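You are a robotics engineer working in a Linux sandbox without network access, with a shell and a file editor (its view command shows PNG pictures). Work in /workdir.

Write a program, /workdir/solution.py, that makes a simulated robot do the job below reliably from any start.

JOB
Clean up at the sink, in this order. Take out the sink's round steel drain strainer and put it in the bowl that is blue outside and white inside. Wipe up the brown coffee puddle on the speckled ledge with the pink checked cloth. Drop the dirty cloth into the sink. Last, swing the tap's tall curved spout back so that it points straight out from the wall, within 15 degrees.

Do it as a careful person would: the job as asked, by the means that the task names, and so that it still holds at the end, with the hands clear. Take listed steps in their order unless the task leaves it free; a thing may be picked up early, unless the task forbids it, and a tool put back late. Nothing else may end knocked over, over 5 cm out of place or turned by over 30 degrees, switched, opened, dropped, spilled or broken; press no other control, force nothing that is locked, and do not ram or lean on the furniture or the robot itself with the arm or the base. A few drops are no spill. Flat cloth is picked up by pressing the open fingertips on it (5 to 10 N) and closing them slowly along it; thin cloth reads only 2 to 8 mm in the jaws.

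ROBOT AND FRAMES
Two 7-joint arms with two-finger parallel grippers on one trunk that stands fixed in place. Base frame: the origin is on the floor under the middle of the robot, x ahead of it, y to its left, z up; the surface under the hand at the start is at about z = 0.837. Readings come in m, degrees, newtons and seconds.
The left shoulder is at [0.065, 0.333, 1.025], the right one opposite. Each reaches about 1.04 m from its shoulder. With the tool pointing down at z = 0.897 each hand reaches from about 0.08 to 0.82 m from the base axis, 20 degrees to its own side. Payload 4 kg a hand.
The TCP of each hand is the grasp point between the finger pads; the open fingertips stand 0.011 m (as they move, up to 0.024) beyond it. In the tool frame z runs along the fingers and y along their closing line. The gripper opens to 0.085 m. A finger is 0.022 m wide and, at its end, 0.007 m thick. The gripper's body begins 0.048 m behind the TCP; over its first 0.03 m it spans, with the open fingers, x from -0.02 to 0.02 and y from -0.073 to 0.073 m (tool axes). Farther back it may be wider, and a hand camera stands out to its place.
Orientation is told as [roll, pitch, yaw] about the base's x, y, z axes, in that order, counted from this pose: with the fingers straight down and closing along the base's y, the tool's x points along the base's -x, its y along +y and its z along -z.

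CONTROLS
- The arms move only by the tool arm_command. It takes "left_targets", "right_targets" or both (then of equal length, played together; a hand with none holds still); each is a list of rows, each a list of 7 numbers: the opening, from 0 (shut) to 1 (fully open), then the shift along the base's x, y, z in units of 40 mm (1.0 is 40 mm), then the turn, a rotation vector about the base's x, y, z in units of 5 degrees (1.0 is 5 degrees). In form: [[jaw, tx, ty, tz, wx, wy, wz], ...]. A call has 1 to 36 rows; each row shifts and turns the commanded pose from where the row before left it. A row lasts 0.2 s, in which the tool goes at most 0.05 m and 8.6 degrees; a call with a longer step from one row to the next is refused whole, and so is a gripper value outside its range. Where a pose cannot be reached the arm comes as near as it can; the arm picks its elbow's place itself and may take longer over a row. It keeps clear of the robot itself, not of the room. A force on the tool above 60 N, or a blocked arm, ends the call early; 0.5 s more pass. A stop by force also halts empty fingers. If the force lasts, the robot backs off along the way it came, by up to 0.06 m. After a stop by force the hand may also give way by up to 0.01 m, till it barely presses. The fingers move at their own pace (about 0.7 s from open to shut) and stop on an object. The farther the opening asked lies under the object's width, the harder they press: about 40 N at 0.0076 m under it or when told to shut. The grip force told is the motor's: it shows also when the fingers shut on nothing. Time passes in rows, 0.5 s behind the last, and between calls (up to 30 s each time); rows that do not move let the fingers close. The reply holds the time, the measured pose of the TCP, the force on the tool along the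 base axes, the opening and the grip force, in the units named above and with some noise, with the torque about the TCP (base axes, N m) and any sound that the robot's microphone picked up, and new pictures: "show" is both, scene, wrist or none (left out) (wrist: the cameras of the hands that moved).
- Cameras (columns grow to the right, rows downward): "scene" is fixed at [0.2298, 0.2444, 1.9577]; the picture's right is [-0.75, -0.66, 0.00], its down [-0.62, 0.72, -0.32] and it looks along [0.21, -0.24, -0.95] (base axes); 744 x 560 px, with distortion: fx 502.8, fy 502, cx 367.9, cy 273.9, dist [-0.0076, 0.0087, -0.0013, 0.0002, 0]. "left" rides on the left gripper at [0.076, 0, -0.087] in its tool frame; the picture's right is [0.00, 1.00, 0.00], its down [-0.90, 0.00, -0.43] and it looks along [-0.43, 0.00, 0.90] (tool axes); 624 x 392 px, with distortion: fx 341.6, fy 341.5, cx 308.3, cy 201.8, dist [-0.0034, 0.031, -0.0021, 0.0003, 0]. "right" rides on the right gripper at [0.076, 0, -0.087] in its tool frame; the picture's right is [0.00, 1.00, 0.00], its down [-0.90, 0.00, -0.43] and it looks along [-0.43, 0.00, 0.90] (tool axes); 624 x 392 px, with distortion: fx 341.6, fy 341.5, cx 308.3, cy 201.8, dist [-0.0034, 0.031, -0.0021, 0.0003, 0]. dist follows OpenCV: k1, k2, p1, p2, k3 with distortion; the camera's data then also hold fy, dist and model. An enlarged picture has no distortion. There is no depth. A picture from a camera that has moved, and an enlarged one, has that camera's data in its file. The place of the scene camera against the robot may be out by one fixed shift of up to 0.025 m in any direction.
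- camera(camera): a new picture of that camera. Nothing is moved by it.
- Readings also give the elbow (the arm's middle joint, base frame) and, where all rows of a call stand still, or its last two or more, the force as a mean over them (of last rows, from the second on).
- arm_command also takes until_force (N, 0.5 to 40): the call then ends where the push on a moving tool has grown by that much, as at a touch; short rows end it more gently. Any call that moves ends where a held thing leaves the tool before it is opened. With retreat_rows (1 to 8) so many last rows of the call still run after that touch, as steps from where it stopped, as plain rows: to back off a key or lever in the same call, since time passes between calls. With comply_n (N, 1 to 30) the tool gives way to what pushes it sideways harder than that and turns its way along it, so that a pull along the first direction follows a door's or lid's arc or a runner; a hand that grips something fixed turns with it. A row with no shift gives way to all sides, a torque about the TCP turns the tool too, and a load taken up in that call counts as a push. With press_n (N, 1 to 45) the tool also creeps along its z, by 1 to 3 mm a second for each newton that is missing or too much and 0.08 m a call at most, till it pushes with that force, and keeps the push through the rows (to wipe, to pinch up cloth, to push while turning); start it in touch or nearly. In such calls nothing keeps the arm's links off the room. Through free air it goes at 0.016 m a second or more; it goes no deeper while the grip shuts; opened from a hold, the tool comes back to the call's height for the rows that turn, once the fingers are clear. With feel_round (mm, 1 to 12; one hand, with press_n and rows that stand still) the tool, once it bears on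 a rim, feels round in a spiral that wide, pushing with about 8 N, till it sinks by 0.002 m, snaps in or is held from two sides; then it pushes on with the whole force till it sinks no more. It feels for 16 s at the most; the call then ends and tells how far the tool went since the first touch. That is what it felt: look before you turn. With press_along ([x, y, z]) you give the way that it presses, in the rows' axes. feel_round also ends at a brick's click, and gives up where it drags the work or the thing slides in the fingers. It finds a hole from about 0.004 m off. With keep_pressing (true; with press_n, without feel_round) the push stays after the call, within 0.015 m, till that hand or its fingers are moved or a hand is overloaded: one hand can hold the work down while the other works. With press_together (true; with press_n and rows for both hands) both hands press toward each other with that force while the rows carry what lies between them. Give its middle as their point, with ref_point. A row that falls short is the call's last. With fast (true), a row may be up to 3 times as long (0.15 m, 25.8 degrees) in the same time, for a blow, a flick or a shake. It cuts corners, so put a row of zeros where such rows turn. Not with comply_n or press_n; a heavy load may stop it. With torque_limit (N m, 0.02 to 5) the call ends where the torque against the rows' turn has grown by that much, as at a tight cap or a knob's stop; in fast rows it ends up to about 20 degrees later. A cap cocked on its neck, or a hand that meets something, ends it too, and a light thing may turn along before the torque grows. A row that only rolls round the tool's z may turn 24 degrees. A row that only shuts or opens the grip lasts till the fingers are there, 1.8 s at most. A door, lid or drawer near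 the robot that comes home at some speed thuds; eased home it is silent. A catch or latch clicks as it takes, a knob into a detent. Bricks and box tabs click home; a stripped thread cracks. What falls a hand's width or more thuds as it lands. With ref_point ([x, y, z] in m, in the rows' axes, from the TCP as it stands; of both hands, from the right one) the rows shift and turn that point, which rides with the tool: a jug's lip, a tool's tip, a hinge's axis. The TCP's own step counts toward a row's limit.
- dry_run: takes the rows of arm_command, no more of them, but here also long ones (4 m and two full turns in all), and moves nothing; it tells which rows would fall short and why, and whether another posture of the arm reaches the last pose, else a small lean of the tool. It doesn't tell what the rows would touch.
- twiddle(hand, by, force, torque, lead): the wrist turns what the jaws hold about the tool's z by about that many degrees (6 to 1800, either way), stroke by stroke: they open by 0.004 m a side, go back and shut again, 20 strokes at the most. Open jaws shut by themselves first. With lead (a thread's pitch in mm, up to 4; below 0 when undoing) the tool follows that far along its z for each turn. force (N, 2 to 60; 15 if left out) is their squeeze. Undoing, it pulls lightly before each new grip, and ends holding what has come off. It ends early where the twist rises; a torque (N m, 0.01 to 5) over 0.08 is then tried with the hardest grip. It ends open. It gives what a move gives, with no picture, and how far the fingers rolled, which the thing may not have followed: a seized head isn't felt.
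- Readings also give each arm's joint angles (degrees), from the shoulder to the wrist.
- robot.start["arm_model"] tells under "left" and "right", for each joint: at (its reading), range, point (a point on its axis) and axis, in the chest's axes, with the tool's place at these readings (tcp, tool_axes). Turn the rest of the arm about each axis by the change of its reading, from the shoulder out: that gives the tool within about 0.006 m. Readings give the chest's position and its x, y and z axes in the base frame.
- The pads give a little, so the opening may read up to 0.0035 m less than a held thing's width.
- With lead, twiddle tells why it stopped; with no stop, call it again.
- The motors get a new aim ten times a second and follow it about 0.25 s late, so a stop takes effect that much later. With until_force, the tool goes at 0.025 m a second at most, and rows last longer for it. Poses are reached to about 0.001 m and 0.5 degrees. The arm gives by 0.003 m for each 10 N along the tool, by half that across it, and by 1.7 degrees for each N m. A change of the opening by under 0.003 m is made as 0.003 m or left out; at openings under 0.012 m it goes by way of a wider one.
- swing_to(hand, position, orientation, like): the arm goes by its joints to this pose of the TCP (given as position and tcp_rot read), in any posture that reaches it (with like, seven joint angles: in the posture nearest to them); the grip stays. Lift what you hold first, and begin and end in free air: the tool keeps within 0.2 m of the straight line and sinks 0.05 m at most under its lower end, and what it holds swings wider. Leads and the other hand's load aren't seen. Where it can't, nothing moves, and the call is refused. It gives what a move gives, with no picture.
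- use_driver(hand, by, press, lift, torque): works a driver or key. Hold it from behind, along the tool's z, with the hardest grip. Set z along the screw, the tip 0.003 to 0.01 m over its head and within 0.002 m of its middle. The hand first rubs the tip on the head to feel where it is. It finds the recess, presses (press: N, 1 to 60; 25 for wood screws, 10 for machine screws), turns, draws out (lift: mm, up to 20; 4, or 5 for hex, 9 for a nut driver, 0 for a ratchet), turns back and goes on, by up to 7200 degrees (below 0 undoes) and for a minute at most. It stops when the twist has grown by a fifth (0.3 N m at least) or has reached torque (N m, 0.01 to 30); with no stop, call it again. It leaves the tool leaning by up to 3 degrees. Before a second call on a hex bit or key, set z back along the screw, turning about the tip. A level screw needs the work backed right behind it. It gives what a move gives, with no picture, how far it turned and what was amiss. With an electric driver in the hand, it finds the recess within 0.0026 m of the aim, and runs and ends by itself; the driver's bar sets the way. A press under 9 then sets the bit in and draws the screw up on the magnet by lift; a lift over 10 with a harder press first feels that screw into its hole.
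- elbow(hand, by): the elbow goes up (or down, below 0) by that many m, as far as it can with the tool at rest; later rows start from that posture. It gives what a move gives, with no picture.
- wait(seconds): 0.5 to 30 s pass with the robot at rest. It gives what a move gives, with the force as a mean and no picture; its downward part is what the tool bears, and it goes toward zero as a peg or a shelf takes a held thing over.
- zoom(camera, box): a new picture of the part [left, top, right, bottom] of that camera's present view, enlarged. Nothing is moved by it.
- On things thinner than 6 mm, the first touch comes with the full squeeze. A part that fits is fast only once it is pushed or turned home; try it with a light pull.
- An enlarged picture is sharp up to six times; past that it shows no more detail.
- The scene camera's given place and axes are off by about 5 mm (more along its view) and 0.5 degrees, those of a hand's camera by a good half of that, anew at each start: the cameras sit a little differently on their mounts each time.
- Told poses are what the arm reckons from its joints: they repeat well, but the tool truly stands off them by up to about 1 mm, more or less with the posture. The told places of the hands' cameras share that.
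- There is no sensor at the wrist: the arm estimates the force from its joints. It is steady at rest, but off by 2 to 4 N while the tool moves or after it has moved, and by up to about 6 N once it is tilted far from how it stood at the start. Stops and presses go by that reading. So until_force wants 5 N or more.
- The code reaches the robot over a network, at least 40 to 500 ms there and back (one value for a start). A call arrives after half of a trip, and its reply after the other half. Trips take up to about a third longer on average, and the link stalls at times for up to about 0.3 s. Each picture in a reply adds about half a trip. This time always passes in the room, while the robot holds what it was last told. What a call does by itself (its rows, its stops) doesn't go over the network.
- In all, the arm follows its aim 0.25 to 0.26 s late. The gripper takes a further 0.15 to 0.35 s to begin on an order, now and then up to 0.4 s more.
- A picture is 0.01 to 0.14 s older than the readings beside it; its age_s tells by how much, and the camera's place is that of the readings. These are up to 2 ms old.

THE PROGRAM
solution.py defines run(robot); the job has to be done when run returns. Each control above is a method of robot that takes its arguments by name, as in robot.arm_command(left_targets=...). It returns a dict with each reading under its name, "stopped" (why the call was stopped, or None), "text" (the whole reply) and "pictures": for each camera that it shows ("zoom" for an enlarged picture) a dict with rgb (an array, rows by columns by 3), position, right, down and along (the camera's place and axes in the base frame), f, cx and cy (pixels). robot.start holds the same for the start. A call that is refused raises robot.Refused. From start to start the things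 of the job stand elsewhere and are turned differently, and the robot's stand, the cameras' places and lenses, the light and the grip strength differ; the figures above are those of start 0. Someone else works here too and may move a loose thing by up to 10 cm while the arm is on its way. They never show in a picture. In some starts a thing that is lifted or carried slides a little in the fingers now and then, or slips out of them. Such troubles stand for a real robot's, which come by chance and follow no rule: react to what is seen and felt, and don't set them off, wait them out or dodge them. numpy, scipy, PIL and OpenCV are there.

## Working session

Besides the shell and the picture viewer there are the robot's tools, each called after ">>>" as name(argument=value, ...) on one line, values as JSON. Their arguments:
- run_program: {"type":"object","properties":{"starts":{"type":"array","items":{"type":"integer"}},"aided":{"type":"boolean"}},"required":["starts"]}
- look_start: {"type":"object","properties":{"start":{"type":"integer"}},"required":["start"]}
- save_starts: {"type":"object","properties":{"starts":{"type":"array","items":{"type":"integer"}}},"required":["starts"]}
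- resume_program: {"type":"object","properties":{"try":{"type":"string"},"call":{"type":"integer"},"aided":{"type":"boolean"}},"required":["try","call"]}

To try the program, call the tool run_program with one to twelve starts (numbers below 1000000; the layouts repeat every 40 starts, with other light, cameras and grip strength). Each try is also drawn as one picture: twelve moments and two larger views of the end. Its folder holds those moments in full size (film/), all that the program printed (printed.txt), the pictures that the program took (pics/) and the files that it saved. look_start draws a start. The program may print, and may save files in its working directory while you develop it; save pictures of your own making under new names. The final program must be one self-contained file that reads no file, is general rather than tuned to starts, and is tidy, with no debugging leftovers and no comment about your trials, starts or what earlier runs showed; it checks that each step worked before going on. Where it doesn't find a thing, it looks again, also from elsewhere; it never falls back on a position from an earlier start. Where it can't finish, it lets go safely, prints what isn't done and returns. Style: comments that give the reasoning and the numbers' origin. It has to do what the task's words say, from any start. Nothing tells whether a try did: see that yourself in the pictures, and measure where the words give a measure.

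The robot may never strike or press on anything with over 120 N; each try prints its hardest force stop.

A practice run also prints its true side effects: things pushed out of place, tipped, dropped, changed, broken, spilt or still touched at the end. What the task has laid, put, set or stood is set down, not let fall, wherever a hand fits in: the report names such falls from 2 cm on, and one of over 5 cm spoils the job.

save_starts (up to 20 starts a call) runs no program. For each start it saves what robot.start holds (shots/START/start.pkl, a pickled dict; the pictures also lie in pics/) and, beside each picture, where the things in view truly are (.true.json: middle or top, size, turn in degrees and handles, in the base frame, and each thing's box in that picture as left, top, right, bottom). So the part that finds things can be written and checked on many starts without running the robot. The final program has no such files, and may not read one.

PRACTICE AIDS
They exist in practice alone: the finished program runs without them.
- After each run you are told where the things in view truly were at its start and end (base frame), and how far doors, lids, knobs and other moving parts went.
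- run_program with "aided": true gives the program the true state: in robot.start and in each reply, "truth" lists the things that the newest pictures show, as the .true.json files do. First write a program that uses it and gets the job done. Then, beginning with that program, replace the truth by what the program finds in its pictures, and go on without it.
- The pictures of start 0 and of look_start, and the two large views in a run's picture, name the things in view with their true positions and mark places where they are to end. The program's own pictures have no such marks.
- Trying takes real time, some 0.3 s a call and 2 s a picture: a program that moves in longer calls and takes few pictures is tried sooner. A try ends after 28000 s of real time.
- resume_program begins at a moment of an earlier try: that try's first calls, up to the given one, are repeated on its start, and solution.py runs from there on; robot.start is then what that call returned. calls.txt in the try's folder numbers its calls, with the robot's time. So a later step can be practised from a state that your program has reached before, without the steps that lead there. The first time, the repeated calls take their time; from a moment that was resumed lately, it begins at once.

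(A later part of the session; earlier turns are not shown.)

```bash
cd /workdir && cat dev/p1.py
```

```text
"""Clean up at the sink: strainer into the bowl, wipe the ledge, cloth into the
sink, spout straight.

The left arm does the work, since only it reaches the drain. Its camera rides on
the far side of the hand, where it clears the sink's front wall and looks
straight down while the fingers lean outward for reach. The right hand only
lends its camera. The scene camera may be out by 0.025 m, so it only tells where
to look; whatever is touched is first measured with a hand camera.

Lengths are in m, angles in degrees, all in the base frame. Sizes of things were
measured in enlarged pictures; their places are always found anew.
"""

from collections import namedtuple

import cv2
import numpy as np
from scipy.ndimage import map_coordinates, median_filter
from scipy.optimize import minimize
from scipy.signal import fftconvolve
from scipy.spatial.transform import Rotation

UP = np.array([0.0, 0.0, 1.0])

# The counter's height is given with the job; the other heights hang on it.
COUNTER_Z = 0.837
DRAIN_Z = COUNTER_Z - 0.199         # the drain's flange
SINK_FLOOR_Z = DRAIN_Z + 0.005      # the floor slopes up from the drain
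SINK_OPENING = np.array([0.18, 0.21])   # half sizes in x and y, about the drain
FLANGE_RADIUS = 0.0585

# The strainer is a basket with a knob on a post. Heights count from its floor.
RIM_RADIUS, RIM_WIDTH, RIM_HEIGHT = 0.043, 0.0075, 0.034
FLOOR_RADIUS = 0.0293
HOLE_RINGS = ((0.0246, 16), (0.0178, 12))   # radius, number of holes
HOLE_SIZE = 0.0037
KNOB_SIZE, KNOB_HEIGHT = 0.0108, 0.029
SEATED_Z = DRAIN_Z - 0.035          # its floor while it sits in the drain
ON_EDGE_Z = DRAIN_Z + 0.019         # its rim's middle when it has fallen in sideways
# Where its floor may lie: seated; upright or upside down in the sink; the same on
# the counter, where it may also stand on the cloth.
FLOOR_HEIGHTS = (SEATED_Z, SINK_FLOOR_Z, SINK_FLOOR_Z + RIM_HEIGHT,
                 COUNTER_Z + 0.005, COUNTER_Z + 0.022, COUNTER_Z + 0.005 + RIM_HEIGHT)

BOWL_RADIUS, BOWL_HEIGHT, BOWL_FLOOR = 0.074, 0.068, 0.008

CLOTH_THICKNESS = 0.018             # folded, as it lies

# The spout's middle line as (distance from its upright axis, z, tube radius).
RISER = np.array([[0.0, z, 0.008] for z in np.linspace(1.00, 1.13, 14)])
HOSE = np.array([[np.interp(z, [0.98, 1.02, 1.05, 1.10, 1.13], [0.175, 0.165, 0.156, 0.147, 0.138]),
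                  z, 0.012 if z < 1.025 else 0.008] for z in np.linspace(0.98, 1.13, 16)])

# Where the left arm can work at all: x range, y range.
WORK_AREA = (0.15, 1.10), (-0.60, 0.62)


# --------------------------------------------------------------------- geometry

def turn(axis, degrees):
    return Rotation.from_euler(axis, degrees, degrees=True).as_matrix()


FINGERS_DOWN = np.diag([-1.0, 1.0, -1.0])   # the tool's axes at [0, 0, 0]


def attitude(heading=0.0, lean=0.0, spin=0.0):
    """Tool axes with the fingers leaning from straight down toward a heading.

    Without spin the camera is on the side that the fingers lean to.
    """
    return turn("z", heading) @ turn("y", -lean) @ turn("z", 180 + spin) @ FINGERS_DOWN


def level(heading):
    return np.array([np.cos(np.radians(heading)), np.sin(np.radians(heading)), 0.0])


def at(place, z):
    return np.array([place[0], place[1], z])


def apart(a, b):
    """Distance seen from above."""
    return float(np.hypot(a[0] - b[0], a[1] - b[1]))


def around(place, half):
    return (place[0] - half, place[0] + half), (place[1] - half, place[1] + half)


def grid(area, z, cell):
    """Points of a level plane; rows run along x, columns along y."""
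    xs, ys = (np.arange(low, high, cell) for low, high in area)
    return np.stack(np.broadcast_arrays(xs[:, None], ys[None, :], z), axis=-1)


def cell_of(points):
    return np.linalg.norm(points[0, 1] - points[0, 0])


# ----------------------------------------------------------------------- vision

def blur(image, sigma):
    return cv2.GaussianBlur(np.asarray(image, np.float32), (0, 0), sigma)


def disc(radius):
    size = 2 * max(1, int(round(radius))) + 1
    return cv2.getStructuringElement(cv2.MORPH_ELLIPSE, (size, size))


def log_grey(rgb):
    # Logarithms make contrasts the same in light and shade; 12 damps dark grain.
    return np.log(rgb.mean(axis=-1) + 12.0)


def tint(rgb):
    """Red and blue against green, as logarithms, so brightness drops out."""
    logs = np.log(rgb + 4.0)
    return logs[..., 0] - logs[..., 1], logs[..., 2] - logs[..., 1]


class View:
    """A picture, its camera, and which of its pixels the robot leaves free."""

    def __init__(self, picture):
        self.rgb = np.asarray(picture["rgb"], np.float32)
        self.origin = np.array(picture["position"], float)
        self.axes = np.array([picture[k] for k in ("right", "down", "along")], float)
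        self.focal = np.array([picture["f"], picture.get("fy", picture["f"])])
        self.centre = np.array([picture["cx"], picture["cy"]])
        self.dist = picture.get("dist", np.zeros(5))
        self.free = np.ones(self.rgb.shape[:2], np.uint8)

    def depth(self, points):
        return (points - self.origin) @ self.axes[2]

    def project(self, points):
        local = (np.asarray(points, float) - self.origin) @ self.axes.T
        x, y = np.moveaxis(local[..., :2] / np.maximum(local[..., 2:], 1e-3), -1, 0)
        # Far outside the picture the lens polynomial would fold back into it.
        r = np.minimum(x * x + y * y, 2.0)
        k1, k2, p1, p2, k3 = self.dist
        gain = 1 + r * (k1 + r * (k2 + r * k3))
        near = r < 2.0
        u = x * gain + near * (2 * p1 * x * y + p2 * (r + 2 * x * x))
        v = y * gain + near * (2 * p2 * x * y + p1 * (r + 2 * y * y))
        return np.stack([u, v], axis=-1) * self.focal + self.centre

    def hide_balls(self, middles, radius):
        """Hides each pixel whose line of sight passes through one of the balls."""
        height, width = self.free.shape
        pixels = np.stack(np.meshgrid(np.arange(1.5, width, 4), np.arange(1.5, height, 4)), axis=-1)
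        sights = ((pixels - self.centre) / self.focal) @ self.axes[:2] + self.axes[2]
        sights /= np.linalg.norm(sights, axis=-1, keepdims=True)
        toward = middles - self.origin
        tangents = np.sqrt(np.maximum((toward ** 2).sum(axis=1) - radius ** 2, 0))
        clear = (sights @ toward.T < tangents).all(axis=-1).astype(np.uint8)
        self.free &= cv2.resize(clear, (width, height), interpolation=cv2.INTER_NEAREST)

    def hide_hull(self, corners):
        pixels = np.clip(self.project(corners), -5000, 5000).astype(np.int32)
        cv2.fillConvexPoly(self.free, cv2.convexHull(pixels), 0)

    def sample(self, image, points):
        """Values of a one-channel image at points in space; 0 outside the picture."""
        pixels = self.project(points)
        return map_coordinates(image, [pixels[..., 1], pixels[..., 0]], order=1, output=float)

    def plan(self, points):
        """The picture redrawn on a grid of points, and where those are seen."""
        pixels = np.clip(self.project(points), -10, 10000).astype(np.float32)
        # Where a cell covers several pixels, average them instead of picking one.
        span = cell_of(points) * self.focal[0] / max(self.depth(points.mean(axis=(0, 1))), 0.1)
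        source = blur(self.rgb, 0.4 * span) if span > 1.5 else self.rgb
        rgb = cv2.remap(source, pixels, None, cv2.INTER_LINEAR, borderMode=cv2.BORDER_REPLICATE)
        return rgb, cv2.remap(self.free, pixels, None, cv2.INTER_NEAREST) > 0


def edge_field(view, points):
    """The edges on a grid as complex numbers of twice their angle, and where it is seen.

    Only the edges' direction counts, not whether they are light or dark, because
    polished steel and glaze change their shading with every view.
    """
    rgb, seen = view.plan(points)
    gx, gy = np.gradient(blur(log_grey(rgb), 0.6))
    strength = blur(gx * gx + gy * gy, 0.8) + 0.02 ** 2     # 2 % a cell is grain
    return (blur(gx * gx - gy * gy, 0.8) + 2j * blur(gx * gy, 0.8)) / strength * seen, seen


def ring_kernel(radii, squash=1.0, heading=0.0):
    """Weights that add up the edges along rings (in cells), foreshortened along a heading."""
    reach = int(max(radii)) + 3
    x, y = np.mgrid[-reach:reach + 1, -reach:reach + 1]
    spun = (x + 1j * y + 1e-6) * np.exp(-1j * np.radians(heading))
    size = np.hypot(spun.real / squash, spun.imag)
    normal = (spun.real / squash ** 2 + 1j * spun.imag) / size
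    rings = sum(np.exp(-0.5 * ((size - radius) / np.abs(normal) / 0.7) ** 2) for radius in radii)
    return rings / rings.sum() * np.exp(-2j * (np.angle(normal) + np.radians(heading)))


def ring_scores(view, points, radius):
    """For each grid point: how well edges run along a circle about it (-1 to 1).

    Speckles point all ways and stripes one way, so both add up to nothing.
    """
    field, seen = edge_field(view, points)
    kernel = ring_kernel([radius / cell_of(points)])
    # A partly hidden circle is judged by what is seen, but a short arc cannot win.
    share = np.maximum(fftconvolve(seen, np.abs(kernel), "same"), 0.55)
    return fftconvolve(field, kernel, "same").real / share


def peaks(scores, points, count, least):
    """The best local maxima as (score, point), best first."""
    scores = scores.astype(np.float32)
    rows, cols = np.nonzero((scores >= cv2.dilate(scores, disc(8))) & (scores > least))
    order = np.argsort(-scores[rows, cols])[:count]
    return [(float(scores[rows[k], cols[k]]), points[rows[k], cols[k]]) for k in order]


def cell_size(view, z):
    """About one pixel's width on a level plane, as a grid's cell."""
    return float(np.clip((view.origin[2] - z) / view.focal[0], 0.001, 0.002))


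def circle(middle, radius, count=72):
    angles = np.linspace(0, 2 * np.pi, count, endpoint=False)
    return middle + radius * np.stack([np.cos(angles), np.sin(angles), 0 * angles], axis=-1)


def roughness(view, points):
    """Typical difference in brightness between neighbours in a row of points."""
    seen = view.sample(view.free, points) > 0.99
    steps = np.abs(np.diff(view.sample(log_grey(view.rgb), points)))[seen[1:] & seen[:-1]]
    return float(np.median(steps)) if len(steps) > 8 else np.inf


def find_drains(view, area=WORK_AREA):
    """Likely places of the drain, best first: two rings in a smooth steel floor."""
    points = grid(area, DRAIN_Z, cell_size(view, DRAIN_Z))
    scores = np.minimum(ring_scores(view, points, FLANGE_RADIUS), ring_scores(view, points, RIM_RADIUS))
    return [place for _, place in peaks(scores, points, 6, 0.5) if roughness(view, circle(place, 0.075)) < 0.06]


def blueness(view, middle):
    """How much bluer than its surroundings the bowl's edge is, over its bluest third."""
    red, blue = tint(view.rgb)
    rings = np.stack([circle(middle, r) for r in BOWL_RADIUS + np.linspace(-0.006, 0.006, 13)])
    seen = view.sample(view.free, rings).min(axis=0) > 0.99
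    values = view.sample(blue - red, rings)[:, seen]
    return float(np.percentile(values.max(axis=0) - np.median(values, axis=0), 67)) if seen.any() else 0.0


def find_bowls(view, area=WORK_AREA):
    """Likely middles of the bowl's rim, best first: a ring with a smooth, pale inside."""
    z = COUNTER_Z + BOWL_HEIGHT
    points = grid(area, z, cell_size(view, z))
    # Chance rings in the speckles reach 0.5; a rim that is a third in view passes 0.55.
    found = peaks(ring_scores(view, points, BOWL_RADIUS), points, 4, 0.55)
    return [place for _, place in found if roughness(view, circle(place, 0.064)) < 0.04]


def blobs(mask, least):
    """The connected parts of a mask with at least so many cells, largest first."""
    count, labels, stats, _ = cv2.connectedComponentsWithStats(mask.astype(np.uint8))
    sizes = stats[1:count, cv2.CC_STAT_AREA]
    return [labels == k + 1 for k in np.argsort(-sizes) if sizes[k] >= least]


def is_pink(rgb):
    # The cloth reads about (0.8, 0.3); wood and coffee are as red, but lack blue.
    red, blue = tint(rgb)
    return (red > 0.35) & (blue > 0.0) & (rgb[..., 0] > 25)


def find_cloth(view, z, area=WORK_AREA):
    """The cloth's points on the plane at height z, or None."""
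    cell = 0.002
    points = grid(area, z, cell)
    rgb, seen = view.plan(points)
    # Closing by 8 mm bridges its white stripes.
    mask = cv2.morphologyEx((is_pink(rgb) & seen).astype(np.uint8), cv2.MORPH_CLOSE, disc(0.008 / cell))
    parts = blobs(mask, 0.002 / cell ** 2)      # a seventh of it is enough to know it
    return points[parts[0]] if parts else None


def coffee_map(view, points):
    """Masks on a grid of the ledge: where coffee lies, and where it would be seen."""
    rgb, seen = view.plan(points)
    cell = cell_of(points)
    rgb = blur(rgb, 0.0015 / cell)              # evens out the ledge's speckles
    seen &= cv2.dilate(is_pink(rgb).astype(np.uint8), disc(0.006 / cell)) == 0
    seen &= (rgb.min(axis=-1) < 225) & (rgb.max(axis=-1) > 30)      # neither glare nor black
    if not seen.any():
        return seen, seen
    red, blue = tint(rgb)
    brown = red - blue
    # Over the ledge's own tint, the puddle is 0.7 browner and a thin remnant 0.35;
    # the damp trace of the cloth, which dries by itself, and shadows stay under 0.2.
    return seen & (brown - np.median(brown[seen]) > 0.27), seen


def find_puddle(view, area=WORK_AREA):
    """The puddle's points, or None: the largest brown patch with speckles all round."""
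    cell = 0.002
    points = grid(area, COUNTER_Z, cell)
    wet, seen = coffee_map(view, points)
    grey = log_grey(view.plan(points)[0])
    # Speckles vary along x and y alike, unlike the striped top or wood grain.
    gx, gy = np.gradient(grey)
    speckled = np.minimum(blur(np.abs(gx), 4), blur(np.abs(gy), 4)) > 0.018
    for part in blobs(wet, 0.0008 / cell ** 2):
        grown = [cv2.dilate(part.astype(np.uint8), disc(r / cell)) > 0 for r in (0.012, 0.028)]
        border = grown[1] & ~grown[0] & seen
        if part.sum() * cell ** 2 < 0.03 and border.any() and (speckled & ~wet)[border].mean() > 0.65:
            return points[part]
    return None
```

```bash
cd /workdir && cat dev/p2.py dev/p3.py
```

```text
def hole_contrast(rgb, hole_pixels):
    """Spots of a hole's size, scaled so that faint and strong ones count alike.

    A hole shows what lies under it, so it may be lighter or darker than the steel.
    """
    steel = cv2.medianBlur(rgb.astype(np.uint8), int(2 * hole_pixels) | 1)
    odd = np.abs(blur(log_grey(rgb), 0.15 * hole_pixels) - log_grey(steel))
    spots = blur(odd, 0.2 * hole_pixels) - blur(odd, 0.6 * hole_pixels)
    return spots / (np.sqrt(blur(spots * spots, 1.5 * hole_pixels)) + 0.01)


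def hole_scores(view, points):
    """For each grid point: how well the strainer's floor would fit round it.

    A ring of n holes makes the brightness swing n times round its circle,
    however the strainer is turned. An empty drain has rings too, but no holes.
    """
    cell = cell_of(points)
    rgb, seen = view.plan(points)
    spots = hole_contrast(rgb, HOLE_SIZE / cell) * seen
    reach = int(FLOOR_RADIUS / cell)
    x, y = np.mgrid[-reach:reach + 1, -reach:reach + 1]
    swings = []
    for radius, count in HOLE_RINGS:
        ring = np.exp(-0.5 * (np.hypot(x, y) - radius / cell) ** 2)
        wave = ring / ring.sum() * np.exp(1j * count * np.arctan2(y, x))
        swings.append(np.abs(fftconvolve(spots, wave, "same")))
    return np.mean(swings, axis=0)


def find_hole_patterns(view, area):
    """The two likeliest middles of the strainer's floor, lying about level on anything."""
    found = []
    for z in FLOOR_HEIGHTS:
        points = grid(area, z, 0.0008)
        found += peaks(hole_scores(view, points), points, 2, 0.25)
    return [place for _, place in sorted(found, key=lambda peak: -peak[0])[:2]]


def fit_hole_pattern(view, guess):
    """Refines a level floor's middle in x, y and, from its size in the picture, z."""
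    spots = hole_contrast(view.rgb, HOLE_SIZE * view.focal[0] / view.depth(guess)) * view.free
    angles = np.linspace(0, 2 * np.pi, 128, endpoint=False)
    # Searching along the line of sight keeps the pattern centred while it scales.
    sight = (guess - view.origin) / (guess - view.origin)[2]
    steps = np.array([[0.001, 0, 0], [0, 0.001, 0], 0.005 * sight])

    def cost(shift):
        return -np.mean([np.abs(np.mean(view.sample(spots, circle(guess + shift @ steps, radius, 128))
                                        * np.exp(1j * count * angles))) for radius, count in HOLE_RINGS])

    best = minimize(cost, np.zeros(3), method="Nelder-Mead",
                    options={"initial_simplex": np.vstack([np.zeros(3), np.eye(3)]), "xatol": 0.02})
    return -best.fun, guess + best.x @ steps


def find_on_edge(view, drain):
    """The heading of the strainer's axis if it stands on edge in the drain, or None.

    Its holes are then mostly hidden, but its rim shows as an ellipse.
    """
    points = grid(around(drain, 0.06), DRAIN_Z, 0.001)
    field, _ = edge_field(view, points)
    # The drain's own rings must not vote; without them, an empty drain scores 0.25.
    outward = (points - drain) @ (1, 1j, 0)
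    field *= 1 - np.maximum(np.cos(np.angle(field) - 2 * np.angle(outward)), 0) ** 12
    scale = view.depth(drain) / view.depth(at(drain, ON_EDGE_Z)) / cell_of(points)
    radii = scale * RIM_RADIUS, scale * (RIM_RADIUS - RIM_WIDTH)
    score, heading = max((fftconvolve(field, ring_kernel(radii, squash, heading), "valid").real.max(), heading)
                         for squash in np.arange(0.2, 0.85, 0.1) for heading in range(0, 180, 10))
    return heading if score > 0.33 else None


def upright_contrast(view):
    """How far each pixel differs from its row nearby.

    The wall's stripes are level in a camera that faces it, so only upright
    things stand out; their soft shadows do so far less than the tap itself.
    """
    grey = np.clip(view.rgb.mean(axis=-1), 0, 255)
    behind = median_filter(grey[:, ::4], size=(1, 21), mode="nearest")
    behind = cv2.resize(behind, grey.shape[::-1], interpolation=cv2.INTER_LINEAR)
    return blur(np.minimum(np.abs(np.log((grey + 12) / (behind + 12))), 0.4) / 0.4, 1.0)


def spout_line(pivot, angle, part):
    """Points of a part of the spout; angle is its swing to the robot's right."""
    angle = np.radians(np.asarray(angle, float))[..., None]
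    pivot = np.asarray(pivot, float)[..., None, :]
    return np.stack(np.broadcast_arrays(pivot[..., 0] - part[:, 0] * np.cos(angle),
                                        pivot[..., 1] - part[:, 0] * np.sin(angle), part[:, 1]), axis=-1)


def tube_score(view, contrast, line, radii):
    """Contrast across a tube along this line, less the contrast just beside it."""
    sideways = view.axes[0] * radii[:, None]
    inside = np.mean([view.sample(contrast, line + k * sideways) for k in (-0.7, 0, 0.7)], axis=0)
    beside = np.mean([view.sample(contrast, line + k * sideways) for k in (-1.8, 1.8)], axis=0)
    seen = view.sample(view.free, line)
    return ((inside - beside) * seen).sum(axis=-1) / np.maximum(seen.sum(axis=-1), 0.5 * len(radii))


def fit_spout(views, area):
    """The spout's upright axis within an area, its swing, and how sure that is.

    The riser and the hose that hangs from it are fitted to all views at once, so
    that one cannot be taken for the other.
    """
    contrasts = [upright_contrast(view) for view in views]

    def scores(pivot, angle, part):
        line = spout_line(pivot, angle, part)
        return np.mean([tube_score(view, contrast, line, part[:, 2])
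                        for view, contrast in zip(views, contrasts)], axis=0)

    def both(pivot, angle):
        return scores(pivot, 0.0, RISER) + scores(pivot, angle, HOSE)

    pivots = grid(area, 0.0, 0.004).reshape(-1, 3)[:, :2]
    pivots = pivots[np.argsort(-scores(pivots, 0.0, RISER))[:150]]
    angles = np.arange(-75.0, 75.0, 1.5)
    table = both(pivots[:, None, :], angles[None, :])
    row, col = np.unravel_index(np.argmax(table), table.shape)
    steps = np.array([0.003, 0.002, 1.0])
    start = np.array([*pivots[row], angles[col]])
    best = minimize(lambda s: -both((start + s * steps)[:2], (start + s * steps)[2]), np.zeros(3),
                    method="Nelder-Mead",
                    options={"initial_simplex": np.vstack([np.zeros(3), np.eye(3)]), "xatol": 0.05})
    x, y, angle = start + best.x * steps
    sure = min(scores((x, y), 0.0, RISER), scores((x, y), angle, HOSE))
    return np.array([x, y]), float(angle), float(sure)


# ----------------------------------------------------------------------- motion

# From the arm's model: where the left shoulder's axes meet, the length from the
# wrist to the TCP, and how near and far the wrist gets with the elbow off its stops.
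SHOULDER = np.array([0.06, 0.33, 1.025])
HAND_LENGTH = 0.31
WRIST_RANGE = 0.27, 0.712

LINK_RADIUS = 0.065

FULL_OPENING, ROW_SHIFT, ROW_TURN = 0.085, 0.04, 5.0    # the units of a row
CALL_ROWS = 36


class Setback(Exception):
    """Something went wrong; a fresh look and another attempt may mend it."""


def bearing(place):
    return float(np.degrees(np.arctan2(place[1] - SHOULDER[1], place[0] - SHOULDER[0])))


def lean_for(place, wish):
    """The lean nearest to the wished one with which the left hand reaches a place."""
    leans = np.arange(0.0, 46.0)
    reach = np.hypot(apart(place, SHOULDER) - HAND_LENGTH * np.sin(np.radians(leans)),
                     place[2] - SHOULDER[2] + HAND_LENGTH * np.cos(np.radians(leans)))
    miss = np.abs(reach - np.clip(reach, *WRIST_RANGE))
    return float(leans[np.lexsort((np.abs(leans - wish), miss))[0]])


def pose(place, lean, spin=0.0):
    """A pose of the left hand that leans in the arm's own plane, so the elbow stays up."""
    return np.array(place, float), attitude(bearing(place), lean_for(place, lean), spin)


def short_of(place, distance, z):
    """The point at height z that lies so much nearer to the left shoulder."""
    return at(place, z) - distance * level(bearing(place))


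def finger_outlines(gap):
    """Corners, in tool axes, of boxes round both finger pads and their linkages."""
    half = gap / 2
    tip = 0.026 - 0.3 * half        # the tips come forward by 0.013 as they shut
    pad = [(x, y, z) for x in (-0.013, 0.013) for y in (half - 0.002, half + 0.012) for z in (tip - 0.045, tip)]
    linkage = [(x, y, z) for x in (-0.02, 0.02)
               for y, z in ((half, tip - 0.043), (half + 0.028, tip - 0.043), (half, -0.06), (0.065, -0.06))]
    return [np.multiply(part, (1, side, 1)) for part in (pad, linkage) for side in (1, -1)]


class Rig:
    """The robot, with its latest readings and the openings last asked for."""

    def __init__(self, robot):
        self.robot = robot
        self.told = dict(robot.start)
        self.jaws = {"left": FULL_OPENING, "right": FULL_OPENING}

    def call(self, control, **arguments):
        reply = getattr(self.robot, control)(**arguments)
        self.told.update(reply)
        return reply

    def place(self, hand="left"):
        return np.array(self.told[hand + "_position"], float)

    def axes(self, hand="left"):
        return turn("xyz", self.told[hand + "_tcp_rot"]) @ FINGERS_DOWN

    def gap(self, hand="left"):
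        return self.told[hand + "_finger_gap"]

    def row(self, hand, shift, swing):
        return [min(self.jaws[hand] / FULL_OPENING, 1.0), *(shift / ROW_SHIFT), *(swing / ROW_TURN)]

    def rows_through(self, poses, hand="left", pace=0.04):
        """Rows along straight lines through the poses, at most pace and 7 degrees each."""
        place, axes = self.place(hand), self.axes(hand)
        rows = []
        for next_place, next_axes in poses:
            shift = next_place - place
            swing = Rotation.from_matrix(next_axes @ axes.T).as_rotvec(degrees=True)
            count = int(np.ceil(max(np.linalg.norm(shift) / pace, np.linalg.norm(swing) / 7.0, 1)))
            rows += [self.row(hand, shift / count, swing / count)] * count
            place, axes = next_place, next_axes
        return rows

    def still(self, count, hand="left"):
        return [self.row(hand, np.zeros(3), np.zeros(3))] * count

    def play(self, rows, hand="left", **options):
        """Runs the rows and tells why they were stopped, if they were."""
        for first in range(0, len(rows), CALL_ROWS):
            part = [[float(number) for number in row] for row in rows[first:first + CALL_ROWS]]
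            stopped = self.call("arm_command", **{hand + "_targets": part}, **options)["stopped"]
            if stopped:
                return stopped
        return None

    def move(self, *poses, hand="left", pace=0.04):
        """Goes through free air. The last, still row lets the arm settle for a picture."""
        stopped = self.play(self.rows_through(poses, hand, pace) + self.still(1, hand), hand)
        if stopped:
            raise Setback(stopped)
        if np.linalg.norm(self.place(hand) - poses[-1][0]) > 0.02:
            raise Setback(f"the {hand} hand did not get where it was sent")

    def feel(self, target, force=6.0):
        """Goes slowly toward a point and tells whether something stopped it.

        The force reading drifts by some 4 N on the move, so a touch counts only
        when it comes a second time at the same place.
        """
        for _ in range(5):
            before = self.place()
            if not self.play(self.rows_through([(target, self.axes())], pace=0.005), until_force=force):
                return False
            if np.linalg.norm(self.place() - before) < 0.003:
                break
        return True

    def set_jaws(self, opening):
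        self.jaws["left"] = opening
        self.play(self.still(2))

    def skeleton(self, hand):
        """The arm's joints and its TCP, from the shoulder out."""
        model = self.told["arm_model"][hand]
        changes = np.radians(np.subtract(self.told[hand + "_joint angles"], model["at"]))
        rotation, offset = np.array(self.told["chest axes"]).T, np.array(self.told["chest position"])
        joints = []
        for point, axis, change in zip(np.array(model["point"]), np.array(model["axis"]), changes):
            joints.append(rotation @ point + offset)
            rotation = rotation @ Rotation.from_rotvec(axis * change).as_matrix()
            offset = joints[-1] - rotation @ point
        return np.array(joints + [self.place(hand)])

    def mask_robot(self, view, camera):
        """Marks what the arms, or a hand camera's own fingers, hide in a view."""
        for hand in ("left", "right"):
            if hand == camera:
                for corners in finger_outlines(self.gap(hand)):
                    view.hide_hull(self.place(hand) + corners @ self.axes(hand).T)
            else:
                joints = self.skeleton(hand)
                view.hide_balls(np.linspace(joints[:-1], joints[1:], 6).reshape(-1, 3), LINK_RADIUS)
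        return view

    def look(self, camera="left"):
        picture = self.call("camera", camera=camera)["pictures"][camera]
        return self.mask_robot(View(picture), camera)

    def enlarge(self, view, place, radius, camera="left"):
        """A sharper view of what lies round a place; the same view if that gains little."""
        pixels = view.project(circle(place, radius))
        size = np.array(view.free.shape[::-1])
        low, high = np.maximum(pixels.min(axis=0), 0), np.minimum(pixels.max(axis=0), size)
        if (high - low).min() < 30 or ((high - low) / size).max() > 0.8:
            return view
        picture = self.call("zoom", camera=camera, box=[int(v) for v in (*low, *high)])["pictures"]["zoom"]
        return self.mask_robot(View(picture), camera)
```

```bash
cd /workdir && cat dev/p4.py
```

```text
# -------------------------------------------------------------------------- job

ATTEMPTS = 6

# A load hangs up to 0.055 below the TCP; at this height it clears the bowl by 0.015.
CARRY_Z = COUNTER_Z + BOWL_HEIGHT + 0.07
LOOKOUT_Z = COUNTER_Z + 0.25

# The left hand starts from here, elbow up and every joint far from its stops.
READY_PLACE, READY_POSTURE = [0.42, 0.22, 1.15], [19, 9, 0, 78, 0, 93, -16]
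# Here the right arm hides nothing and leaves the whole work area to the left one.
RIGHT_REST = np.array([0.30, -0.62, 1.25]), attitude(90)
# Views of these points cover the work area between them.
SWEEP = [np.array([x, y, COUNTER_Z]) for x, y in
         ((0.45, 0.25), (0.70, 0.25), (0.62, -0.05), (0.42, -0.05), (0.42, -0.35))]

GRIP_HEIGHT = KNOB_HEIGHT + 0.002   # puts the knob mid-pad and the tips over the floor
KNOB_OPENING = 0.024                # leaves 0.006 to the knob and to the basket's wall
# The hand camera may be off by nearly that, so after a miss the aim goes aside.
NUDGES = (0.0, 0.005, -0.005)
MOST_SLIDE = 0.024                  # the pads' length beyond the TCP: a load slides no farther

NOZZLE_RADIUS, NOZZLE_Z = 0.175, 1.005      # the nozzle's arc about the spout's axis
FORK_OPENING = 0.051                        # round a nozzle of 0.026
FORK_PLAY = 4.0                             # the play left, as an angle on the arc
SPOUT_TOLERANCE = 7.0                       # half of what the job allows

# How the load was taken: the TCP's place, the fingers' lean and their opening before
# they closed, and how far the load reaches below the TCP.
Hold = namedtuple("Hold", "place lean opening hang")


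def attempt(step):
    """Runs a step till it has worked. Each step begins by looking how things stand."""
    for left in reversed(range(ATTEMPTS)):
        try:
            return step()
        except Setback as setback:
            if not left:
                raise
            print(f"Trying again: {setback}")


class Job:
    def __init__(self, robot):
        self.rig = Rig(robot)
        self.drain = None
        self.bowl = None
        self.puddle = None
        self.hold = None
        self.misses = 0             # grasps in a row that did not catch the strainer

    # ............................................................... getting about

    def in_sink(self, place):
        return self.drain is not None and bool((np.abs(place - self.drain)[:2] < SINK_OPENING).all())

    def lean_at(self, place):
        """In the sink, the lean that has the wrist stand between its front wall and the tap."""
        wish = 16 + 200 * (place[0] - self.drain[0]) if self.in_sink(place) else 0
        return lean_for(place, np.clip(wish, 0, 30))

    def travel(self, place, lean, spin=0.0):
        """Up, across and down; into and out of the sink by its front half, short of the tap."""
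        here, route = self.rig.place(), []
        leaves, enters = (point[2] < COUNTER_Z and self.in_sink(point) for point in (here, place))
        if leaves != enters:
            gate = pose(at(self.drain - (0.09, 0, 0), CARRY_Z), lean, spin)
        if not (leaves and enters) and (leaves or enters or apart(here, place) > 0.03):
            if leaves:
                route += [(at(here, max(here[2], DRAIN_Z + 0.06)), self.rig.axes()), gate]
            elif here[2] < CARRY_Z - 0.01:
                route += [(at(here, CARRY_Z), self.rig.axes())]
            if enters:
                route += [gate]
            elif place[2] < CARRY_Z:
                route += [pose(at(place, CARRY_Z), lean, spin)]
        self.rig.move(*route, pose(place, lean, spin))

    def views_of(self, places):
        """Hand camera views of each likely place in turn, then of the whole work area."""
        for place in [*places, *SWEEP]:
            place, z = (self.drain, CARRY_Z) if self.in_sink(place) else (place, LOOKOUT_Z)
            # Leaning by 25 degrees, the camera looks straight down, past the fingers.
            self.travel(short_of(place, 0.11, z), 25)
            yield self.rig.look()

    def holding(self):
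        # Shut on nothing, the jaws read under a millimetre.
        return self.rig.jaws["left"] == 0 and self.rig.gap() > 0.0015

    def put_back(self):
        """Sets the load down where it was taken from."""
        self.travel(self.hold.place + 0.06 * UP, self.hold.lean)
        self.rig.feel(self.hold.place - 0.01 * UP)
        self.rig.set_jaws(self.hold.opening)

    def get_ready(self):
        """Clears the view, turns the left hand's camera to the far side, finds the sink."""
        rig = self.rig
        rig.move(RIGHT_REST, hand="right")
        guesses = find_drains(rig.look("scene"))
        rig.call("swing_to", hand="left", position=READY_PLACE, orientation=[0, 0, 180], like=READY_POSTURE)
        self.puddle = find_puddle(rig.look())
        rig.jaws["left"] = KNOB_OPENING
        for view in self.views_of(guesses):
            drains = find_drains(view)
            if drains:
                self.drain = drains[0]
                return
        raise Setback("the sink's drain was not found")

    # .................................................................... strainer

    def see_strainer(self, view, near):
        """The middle of the strainer's floor, if it lies about level near a place."""
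        sharp = self.rig.enlarge(view, near, 0.07)
        fits = [fit_hole_pattern(sharp, guess) for guess in find_hole_patterns(sharp, around(near, 0.07))]
        score, floor = max(fits, key=lambda fit: fit[0], default=(0.0, None))
        return floor if score > 0.5 else None

    def grasp_strainer(self, hold, width, spin=0.0):
        """Comes down round a part of about that width, closes on it and lifts it free."""
        rig = self.rig
        _, axes = pose(hold.place, hold.lean, spin)
        grip = hold.place + NUDGES[self.misses % len(NUDGES)] * axes[:, 1]
        rig.jaws["left"] = hold.opening
        self.travel(grip + 0.045 * UP, hold.lean, spin)
        if rig.feel(grip, 8.0):
            rig.move((rig.place() + 0.004 * UP, rig.axes()))
        rig.set_jaws(0.0)
        if not 0.55 * width < rig.gap() < 1.6 * width:
            self.misses += 1
            rig.set_jaws(hold.opening)
            raise Setback("the fingers missed the strainer")
        self.misses = 0
        self.hold = hold._replace(place=rig.place(), hang=hold.hang + rig.place()[2] - grip[2])
        rig.move((rig.place() + 0.065 * UP, rig.axes()), pace=0.012)

    def take_level(self, floor):
        """Takes an upright strainer by its knob, an upturned one round its basket."""
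        for _ in range(3):
            lean = self.lean_at(floor)
            slope = np.tan(np.radians(lean))
            # From here its floor shows just beyond the fingertips.
            self.travel(short_of(floor, 0.1 * slope - 0.014, floor[2] + 0.1), lean)
            floor, before = self.see_strainer(self.rig.look(), floor), floor
            if floor is None:
                raise Setback("the strainer is no longer where it was seen")
            if apart(floor, before) < 0.02:
                break
        # The picture tells the height to 0.01 only: enough to tell how the strainer rests.
        ground = COUNTER_Z if floor[2] > COUNTER_Z - 0.05 else SINK_FLOOR_Z
        if floor[2] > ground + RIM_HEIGHT - 0.005:
            self.grasp_strainer(Hold(at(floor, ground + GRIP_HEIGHT), lean, FULL_OPENING, GRIP_HEIGHT), 2 * FLOOR_RADIUS)
        else:
            ground = SEATED_Z if floor[2] < DRAIN_Z - 0.013 else ground
            # Leaning fingertips stand beyond the TCP; they belong mid-basket.
            grip = short_of(floor, 0.014 * slope, ground + GRIP_HEIGHT)
            self.grasp_strainer(Hold(grip, lean, KNOB_OPENING, GRIP_HEIGHT), KNOB_SIZE)

    def take_on_edge(self, heading):
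        """Takes the half that stands out of the drain, between its rim and its floor."""
        above = 0.018       # keeps the fingertips off the drain's flange
        hold = Hold(at(self.drain, ON_EDGE_Z + above), self.lean_at(self.drain), FULL_OPENING, RIM_RADIUS + above)
        self.grasp_strainer(hold, RIM_HEIGHT, (heading - bearing(self.drain)) % 180 - 90)

    def pick_strainer(self):
        rig = self.rig
        rig.jaws["left"] = KNOB_OPENING
        # At first the hand is over the sink; after a miss or a slip, near the strainer.
        for view in self.views_of([rig.place(), self.drain]):
            over_sink = self.in_sink(rig.place())
            guesses = find_hole_patterns(view, around(view.origin, 0.25))
            for guess in guesses + [self.drain] if over_sink else guesses:
                floor = self.see_strainer(view, guess)
                if floor is not None:
                    return self.take_level(floor)
            heading = find_on_edge(view, self.drain) if over_sink else None
            if heading is not None:
                return self.take_on_edge(heading)
        raise Setback("the strainer was not found")

    def see_bowl(self, view):
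        """Notes where the bowl with the blue outside stands, and tells whether it is in view."""
        if self.holding():
            load = self.rig.place()
            view.hide_hull(np.vstack([circle(load, RIM_RADIUS + 0.005), circle(load - RIM_HEIGHT * UP, FLOOR_RADIUS)]))
        for place in find_bowls(view):
            if blueness(view, place) > 0.1:
                self.bowl = place
                return True
        return False

    def bowl_guesses(self):
        if self.bowl is not None:
            yield self.bowl
        yield from find_bowls(self.rig.look("scene"))
        yield from (self.bowl for view in self.views_of([]) if self.see_bowl(view))

    def approach_bowl(self):
        """Ends just over the bowl with a fresh sight of it, in case it has been moved."""
        for guess in self.bowl_guesses():
            for _ in range(3):
                # From a little short of its middle, the far rim shows beyond the load.
                self.travel(short_of(guess, 0.045, CARRY_Z + 0.02), 20)
                if not self.see_bowl(self.rig.look()):
                    break
                if apart(self.bowl, guess) < 0.05:
                    return
                guess = self.bowl
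        raise Setback("the bowl was not found")

    def set_strainer_down(self):
        rig = self.rig
        self.approach_bowl()
        # If it has slid in the fingers, it meets the bowl's floor that much earlier.
        rest = at(self.bowl, COUNTER_Z + BOWL_FLOOR + self.hold.hang)
        highest = rest + (MOST_SLIDE + 0.005) * UP
        rig.move(*(pose(place, self.hold.lean) for place in (at(rest, CARRY_Z), highest + 0.007 * UP)), pace=0.02)
        if not rig.feel(rest - 0.03 * UP) or not self.holding() or rig.place()[2] > highest[2]:
            raise Setback("the strainer did not come to rest on the bowl's floor")
        rig.set_jaws(self.hold.opening)

    def move_strainer(self):
        if not self.holding():
            self.pick_strainer()
        self.set_strainer_down()
        self.travel(at(self.bowl, CARRY_Z + 0.025), 16)
        view = self.rig.look()
        self.see_bowl(view)
        floor = self.see_strainer(view, at(self.bowl, COUNTER_Z + BOWL_FLOOR))
        if floor is None or apart(floor, self.bowl) > BOWL_RADIUS - FLOOR_RADIUS:
            raise Setback("the strainer is not seen in the bowl")

    # ....................................................................... cloth

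    def see_cloth(self, view):
        """The cloth's points on whatever it lies on, or None."""
        points = find_cloth(view, COUNTER_Z + CLOTH_THICKNESS)
        if points is not None and np.mean([self.in_sink(point) for point in points[::20]]) > 0.95:
            points = find_cloth(view, SINK_FLOOR_Z + CLOTH_THICKNESS)
        return points

    def search_cloth(self, places):
        for view in self.views_of(places):
            points = self.see_cloth(view)
            if points is not None:
                return points
        raise Setback("the cloth was not found")

    def pinch_pose(self, points):
        """Where to press on the cloth, and the spin that sets the jaws square to its edges."""
        (x, y), _, angle = cv2.minAreaRect(points[:, :2].astype(np.float32))
        middle = np.array([x, y, points[0, 2]])
        # What overhangs the sink would give way under the fingers.
        edge = self.drain[0] - SINK_OPENING[0] - 0.04
        if middle[2] > COUNTER_Z and abs(y - self.drain[1]) < SINK_OPENING[1]:
            middle[0] = min(x - 0.005, edge)
        return middle, (angle + 45) % 90 - 45 - bearing(middle)

    def pick_cloth(self):
        rig = self.rig
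        rig.jaws["left"] = FULL_OPENING
        points = self.see_cloth(rig.look("scene"))
        middle, spin = self.pinch_pose(self.search_cloth([rig.place()]) if points is None else points)
        for _ in range(4):
            self.travel(middle + 0.11 * UP, self.lean_at(middle), spin)
            points = self.see_cloth(rig.look())
            if points is None:
                raise Setback("the cloth is no longer where it was seen")
            before, (middle, spin) = middle, self.pinch_pose(points)
            if apart(middle, before) < 0.03:
                break
        lean = self.lean_at(middle)
        rig.move(pose(middle + 0.035 * UP, lean, spin), pace=0.025)
        if not rig.feel(middle - 0.025 * UP):
            raise Setback("the fingers did not touch the cloth")
        self.hold = Hold(rig.place(), lean, FULL_OPENING, CLOTH_THICKNESS)
        # Settle the push, close slowly along the cloth, let the grip build up.
        openings = [1.0] * 4 + list(np.linspace(1, 0, 17)[1:]) + [0.0] * 3
        rig.jaws["left"] = 0.0
        rig.play([[opening, 0, 0, 0, 0, 0, 0] for opening in openings], press_n=8)
        rig.move((rig.place() + 0.05 * UP, rig.axes()), pace=0.015)
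        if not self.holding():
            raise Setback("the cloth did not come up")

    def inspect_ledge(self):
        """The points where coffee lies, as the right hand's camera sees them."""
        rig = self.rig
        middle = self.puddle.mean(axis=0)
        if apart(rig.place(), middle) < 0.17:
            # Just in front of the sink, the left hand and the cloth hide nothing.
            aside = at(self.drain - (SINK_OPENING[0] + 0.05, 0, 0), COUNTER_Z + 0.08)
            self.travel(aside, 0, -bearing(aside))
        points = grid(around(middle, 0.11), COUNTER_Z, 0.002)
        near = np.linalg.norm(points - middle, axis=-1) < 0.08
        wet, seen = np.zeros((2, *near.shape), bool)
        # Glare from the lamp can blind one view; from a step aside it falls elsewhere.
        for step in (0.0, 0.12, -0.10):
            rig.move((middle + (step, -0.37, 0.36), attitude(90, 55)), hand="right")
            view = rig.look("right")
            self.see_bowl(view)
            now_wet, now_seen = coffee_map(rig.enlarge(view, middle, 0.12, "right"), points)
            wet, seen = wet | now_wet, seen | now_seen
            if seen[near].mean() > 0.97:
                break
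        else:
            raise Setback("the ledge could not be seen clearly")
        # The ledge's own brown specks are smaller than 5 mm square.
        spots = [part for part in blobs(wet, 7) if (part & near).any()]
        return points[np.any(spots, axis=0)] if spots else None

    def wipe(self, wet):
        """Rubs to and fro over these points, along the ledge."""
        rig = self.rig
        low, high = wet.min(axis=0), wet.max(axis=0)
        # The pad under the fingers is some 0.03 wide; lanes overlap by a quarter.
        half = max((high[0] - low[0]) / 2 - 0.012, 0.006)
        lanes = (low[0] + high[0]) / 2 + np.linspace(-half, half, int(np.ceil(2 * half / 0.023)) + 1)
        corners = []
        for index, x in enumerate(lanes):
            # The hand with the cloth reaches out 0.055 to either side; keep that off the bowl.
            keep_off = np.sqrt(max((BOWL_RADIUS + 0.055) ** 2 - (x - self.bowl[0]) ** 2, 0))
            ends = np.array([low[1] - 0.025, high[1] + 0.025])
            if keep_off and self.bowl[1] < ends.mean():
                ends = np.maximum(ends, self.bowl[1] + keep_off)
            elif keep_off:
                ends = np.minimum(ends, self.bowl[1] - keep_off)
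            corners += [(x, y) for y in ends[::-1 if index % 2 else 1]]
        self.travel(at(corners[0], COUNTER_Z + 0.055), 0, -bearing(corners[0]))
        if not rig.feel(at(corners[0], COUNTER_Z + 0.015)) or not self.holding():
            raise Setback("the cloth did not come down on the ledge")
        strokes = [(at(corner, rig.place()[2]), rig.axes()) for corner in corners[1:]]
        stopped = rig.play(rig.still(2) + rig.rows_through(strokes, pace=0.015), press_n=9)
        if stopped:
            raise Setback(stopped)

    def clear_puddle(self):
        if self.puddle is None:
            sightings = (find_puddle(view) for view in self.views_of([]))
            self.puddle = next((points for points in sightings if points is not None), None)
            if self.puddle is None:
                raise Setback("the puddle was not found")
        for wipes_left in reversed(range(4)):
            if not self.holding():
                self.pick_cloth()
            wet = self.inspect_ledge()
            if wet is None:
                return
            if wipes_left:
                self.wipe(wet)
        # The cloth may sit badly in the fingers; the next attempt takes it anew.
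        self.put_back()
        raise Setback("coffee is still seen on the ledge")

    def drop_cloth(self):
        if self.holding():
            self.travel(at(self.drain - (0.02, 0, 0), SINK_FLOOR_Z + 0.06), 15)
        self.rig.set_jaws(FULL_OPENING)
        if self.search_cloth([self.drain, self.rig.place()])[0, 2] > COUNTER_Z:
            self.pick_cloth()
            raise Setback("the cloth is not in the sink")

    # ....................................................................... spout

    def measure_spout(self):
        """The spout's axis and swing, from level views on either side of it."""
        rig = self.rig
        # The robot stands square to the wall, and the tap on the strip behind the sink.
        x, y, _ = self.drain + (SINK_OPENING[0] + 0.03, 0, 0)
        area = (x - 0.06, x + 0.06), (y - 0.12, y + 0.12)
        views = []
        for side in (0.09, -0.13, -0.02, -0.19):
            rig.move((at(self.drain + (-0.11, side, 0), NOZZLE_Z + 0.04), attitude(0, 90)))
            views.append(rig.look())
            if len(views) > 1:
                pivot, angle, sure = fit_spout(views, area)
                if sure > 0.18:
                    return pivot, angle
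        raise Setback("the spout was not found")

    def swing_spout(self, pivot, angle):
        """Sets the open fingers round the nozzle like a fork and leads it along its arc."""
        rig = self.rig

        def on_arc(swing):
            return at(pivot, NOZZLE_Z) - NOZZLE_RADIUS * level(swing), attitude(0.375 * swing, 80)

        nozzle, axes = on_arc(angle)
        rig.jaws["left"] = FORK_OPENING
        rig.move((nozzle - 0.09 * axes[:, 2], axes), (nozzle - 0.055 * axes[:, 2], axes))
        # After a touch on the way in, or a stop on the arc, the hand backs off to look again.
        if not rig.feel(nozzle, 8.0):
            end = -np.sign(angle) * FORK_PLAY
            arc = [on_arc(swing) for swing in np.linspace(angle, end, int(abs(angle - end) / 5) + 2)[1:]]
            rig.play(rig.rows_through(arc, pace=0.008), until_force=15)
        rig.set_jaws(FULL_OPENING)
        rig.move((rig.place() - 0.10 * rig.axes()[:, 2], rig.axes()), pace=0.025)

    def straighten_spout(self):
        rig = self.rig
        if rig.axes()[2, 2] < -0.5:
            # The wrist passes through straight here, which is smooth only in the arm's plane.
            start = at(self.drain - (0.13, 0, 0), NOZZLE_Z + 0.02)
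            rig.move((start, attitude(bearing(start), 90)))
        pivot, angle = self.measure_spout()
        if abs(angle) > SPOUT_TOLERANCE:
            self.swing_spout(pivot, angle)
            _, angle = self.measure_spout()
        if abs(angle) > SPOUT_TOLERANCE:
            raise Setback("the spout does not point straight out")

    # ................................................................... giving up

    def let_go(self):
        """Leaves nothing in the hand, and the hand clear of everything."""
        if self.holding():
            self.put_back()
        if self.rig.place()[2] < CARRY_Z:
            self.travel(short_of(self.rig.place(), 0.09, CARRY_Z + 0.04), 15)


def run(robot):
    job = Job(robot)
    steps = [("find the sink", job.get_ready),
             ("put the strainer in the bowl", job.move_strainer),
             ("wipe up the puddle", job.clear_puddle),
             ("drop the cloth into the sink", job.drop_cloth),
             ("swing the spout straight", job.straighten_spout)]
    for index, (name, step) in enumerate(steps):
        try:
            attempt(step)
        except (Setback, robot.Refused) as trouble:
            print(f"Not done: {'; '.join(name for name, _ in steps[index:])} ({trouble})")
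            try:
                job.let_go()
            except (Setback, robot.Refused) as further:
                print(f"The hand could not be moved clear: {further}")
            return
        print(f"Done: {name}")
```

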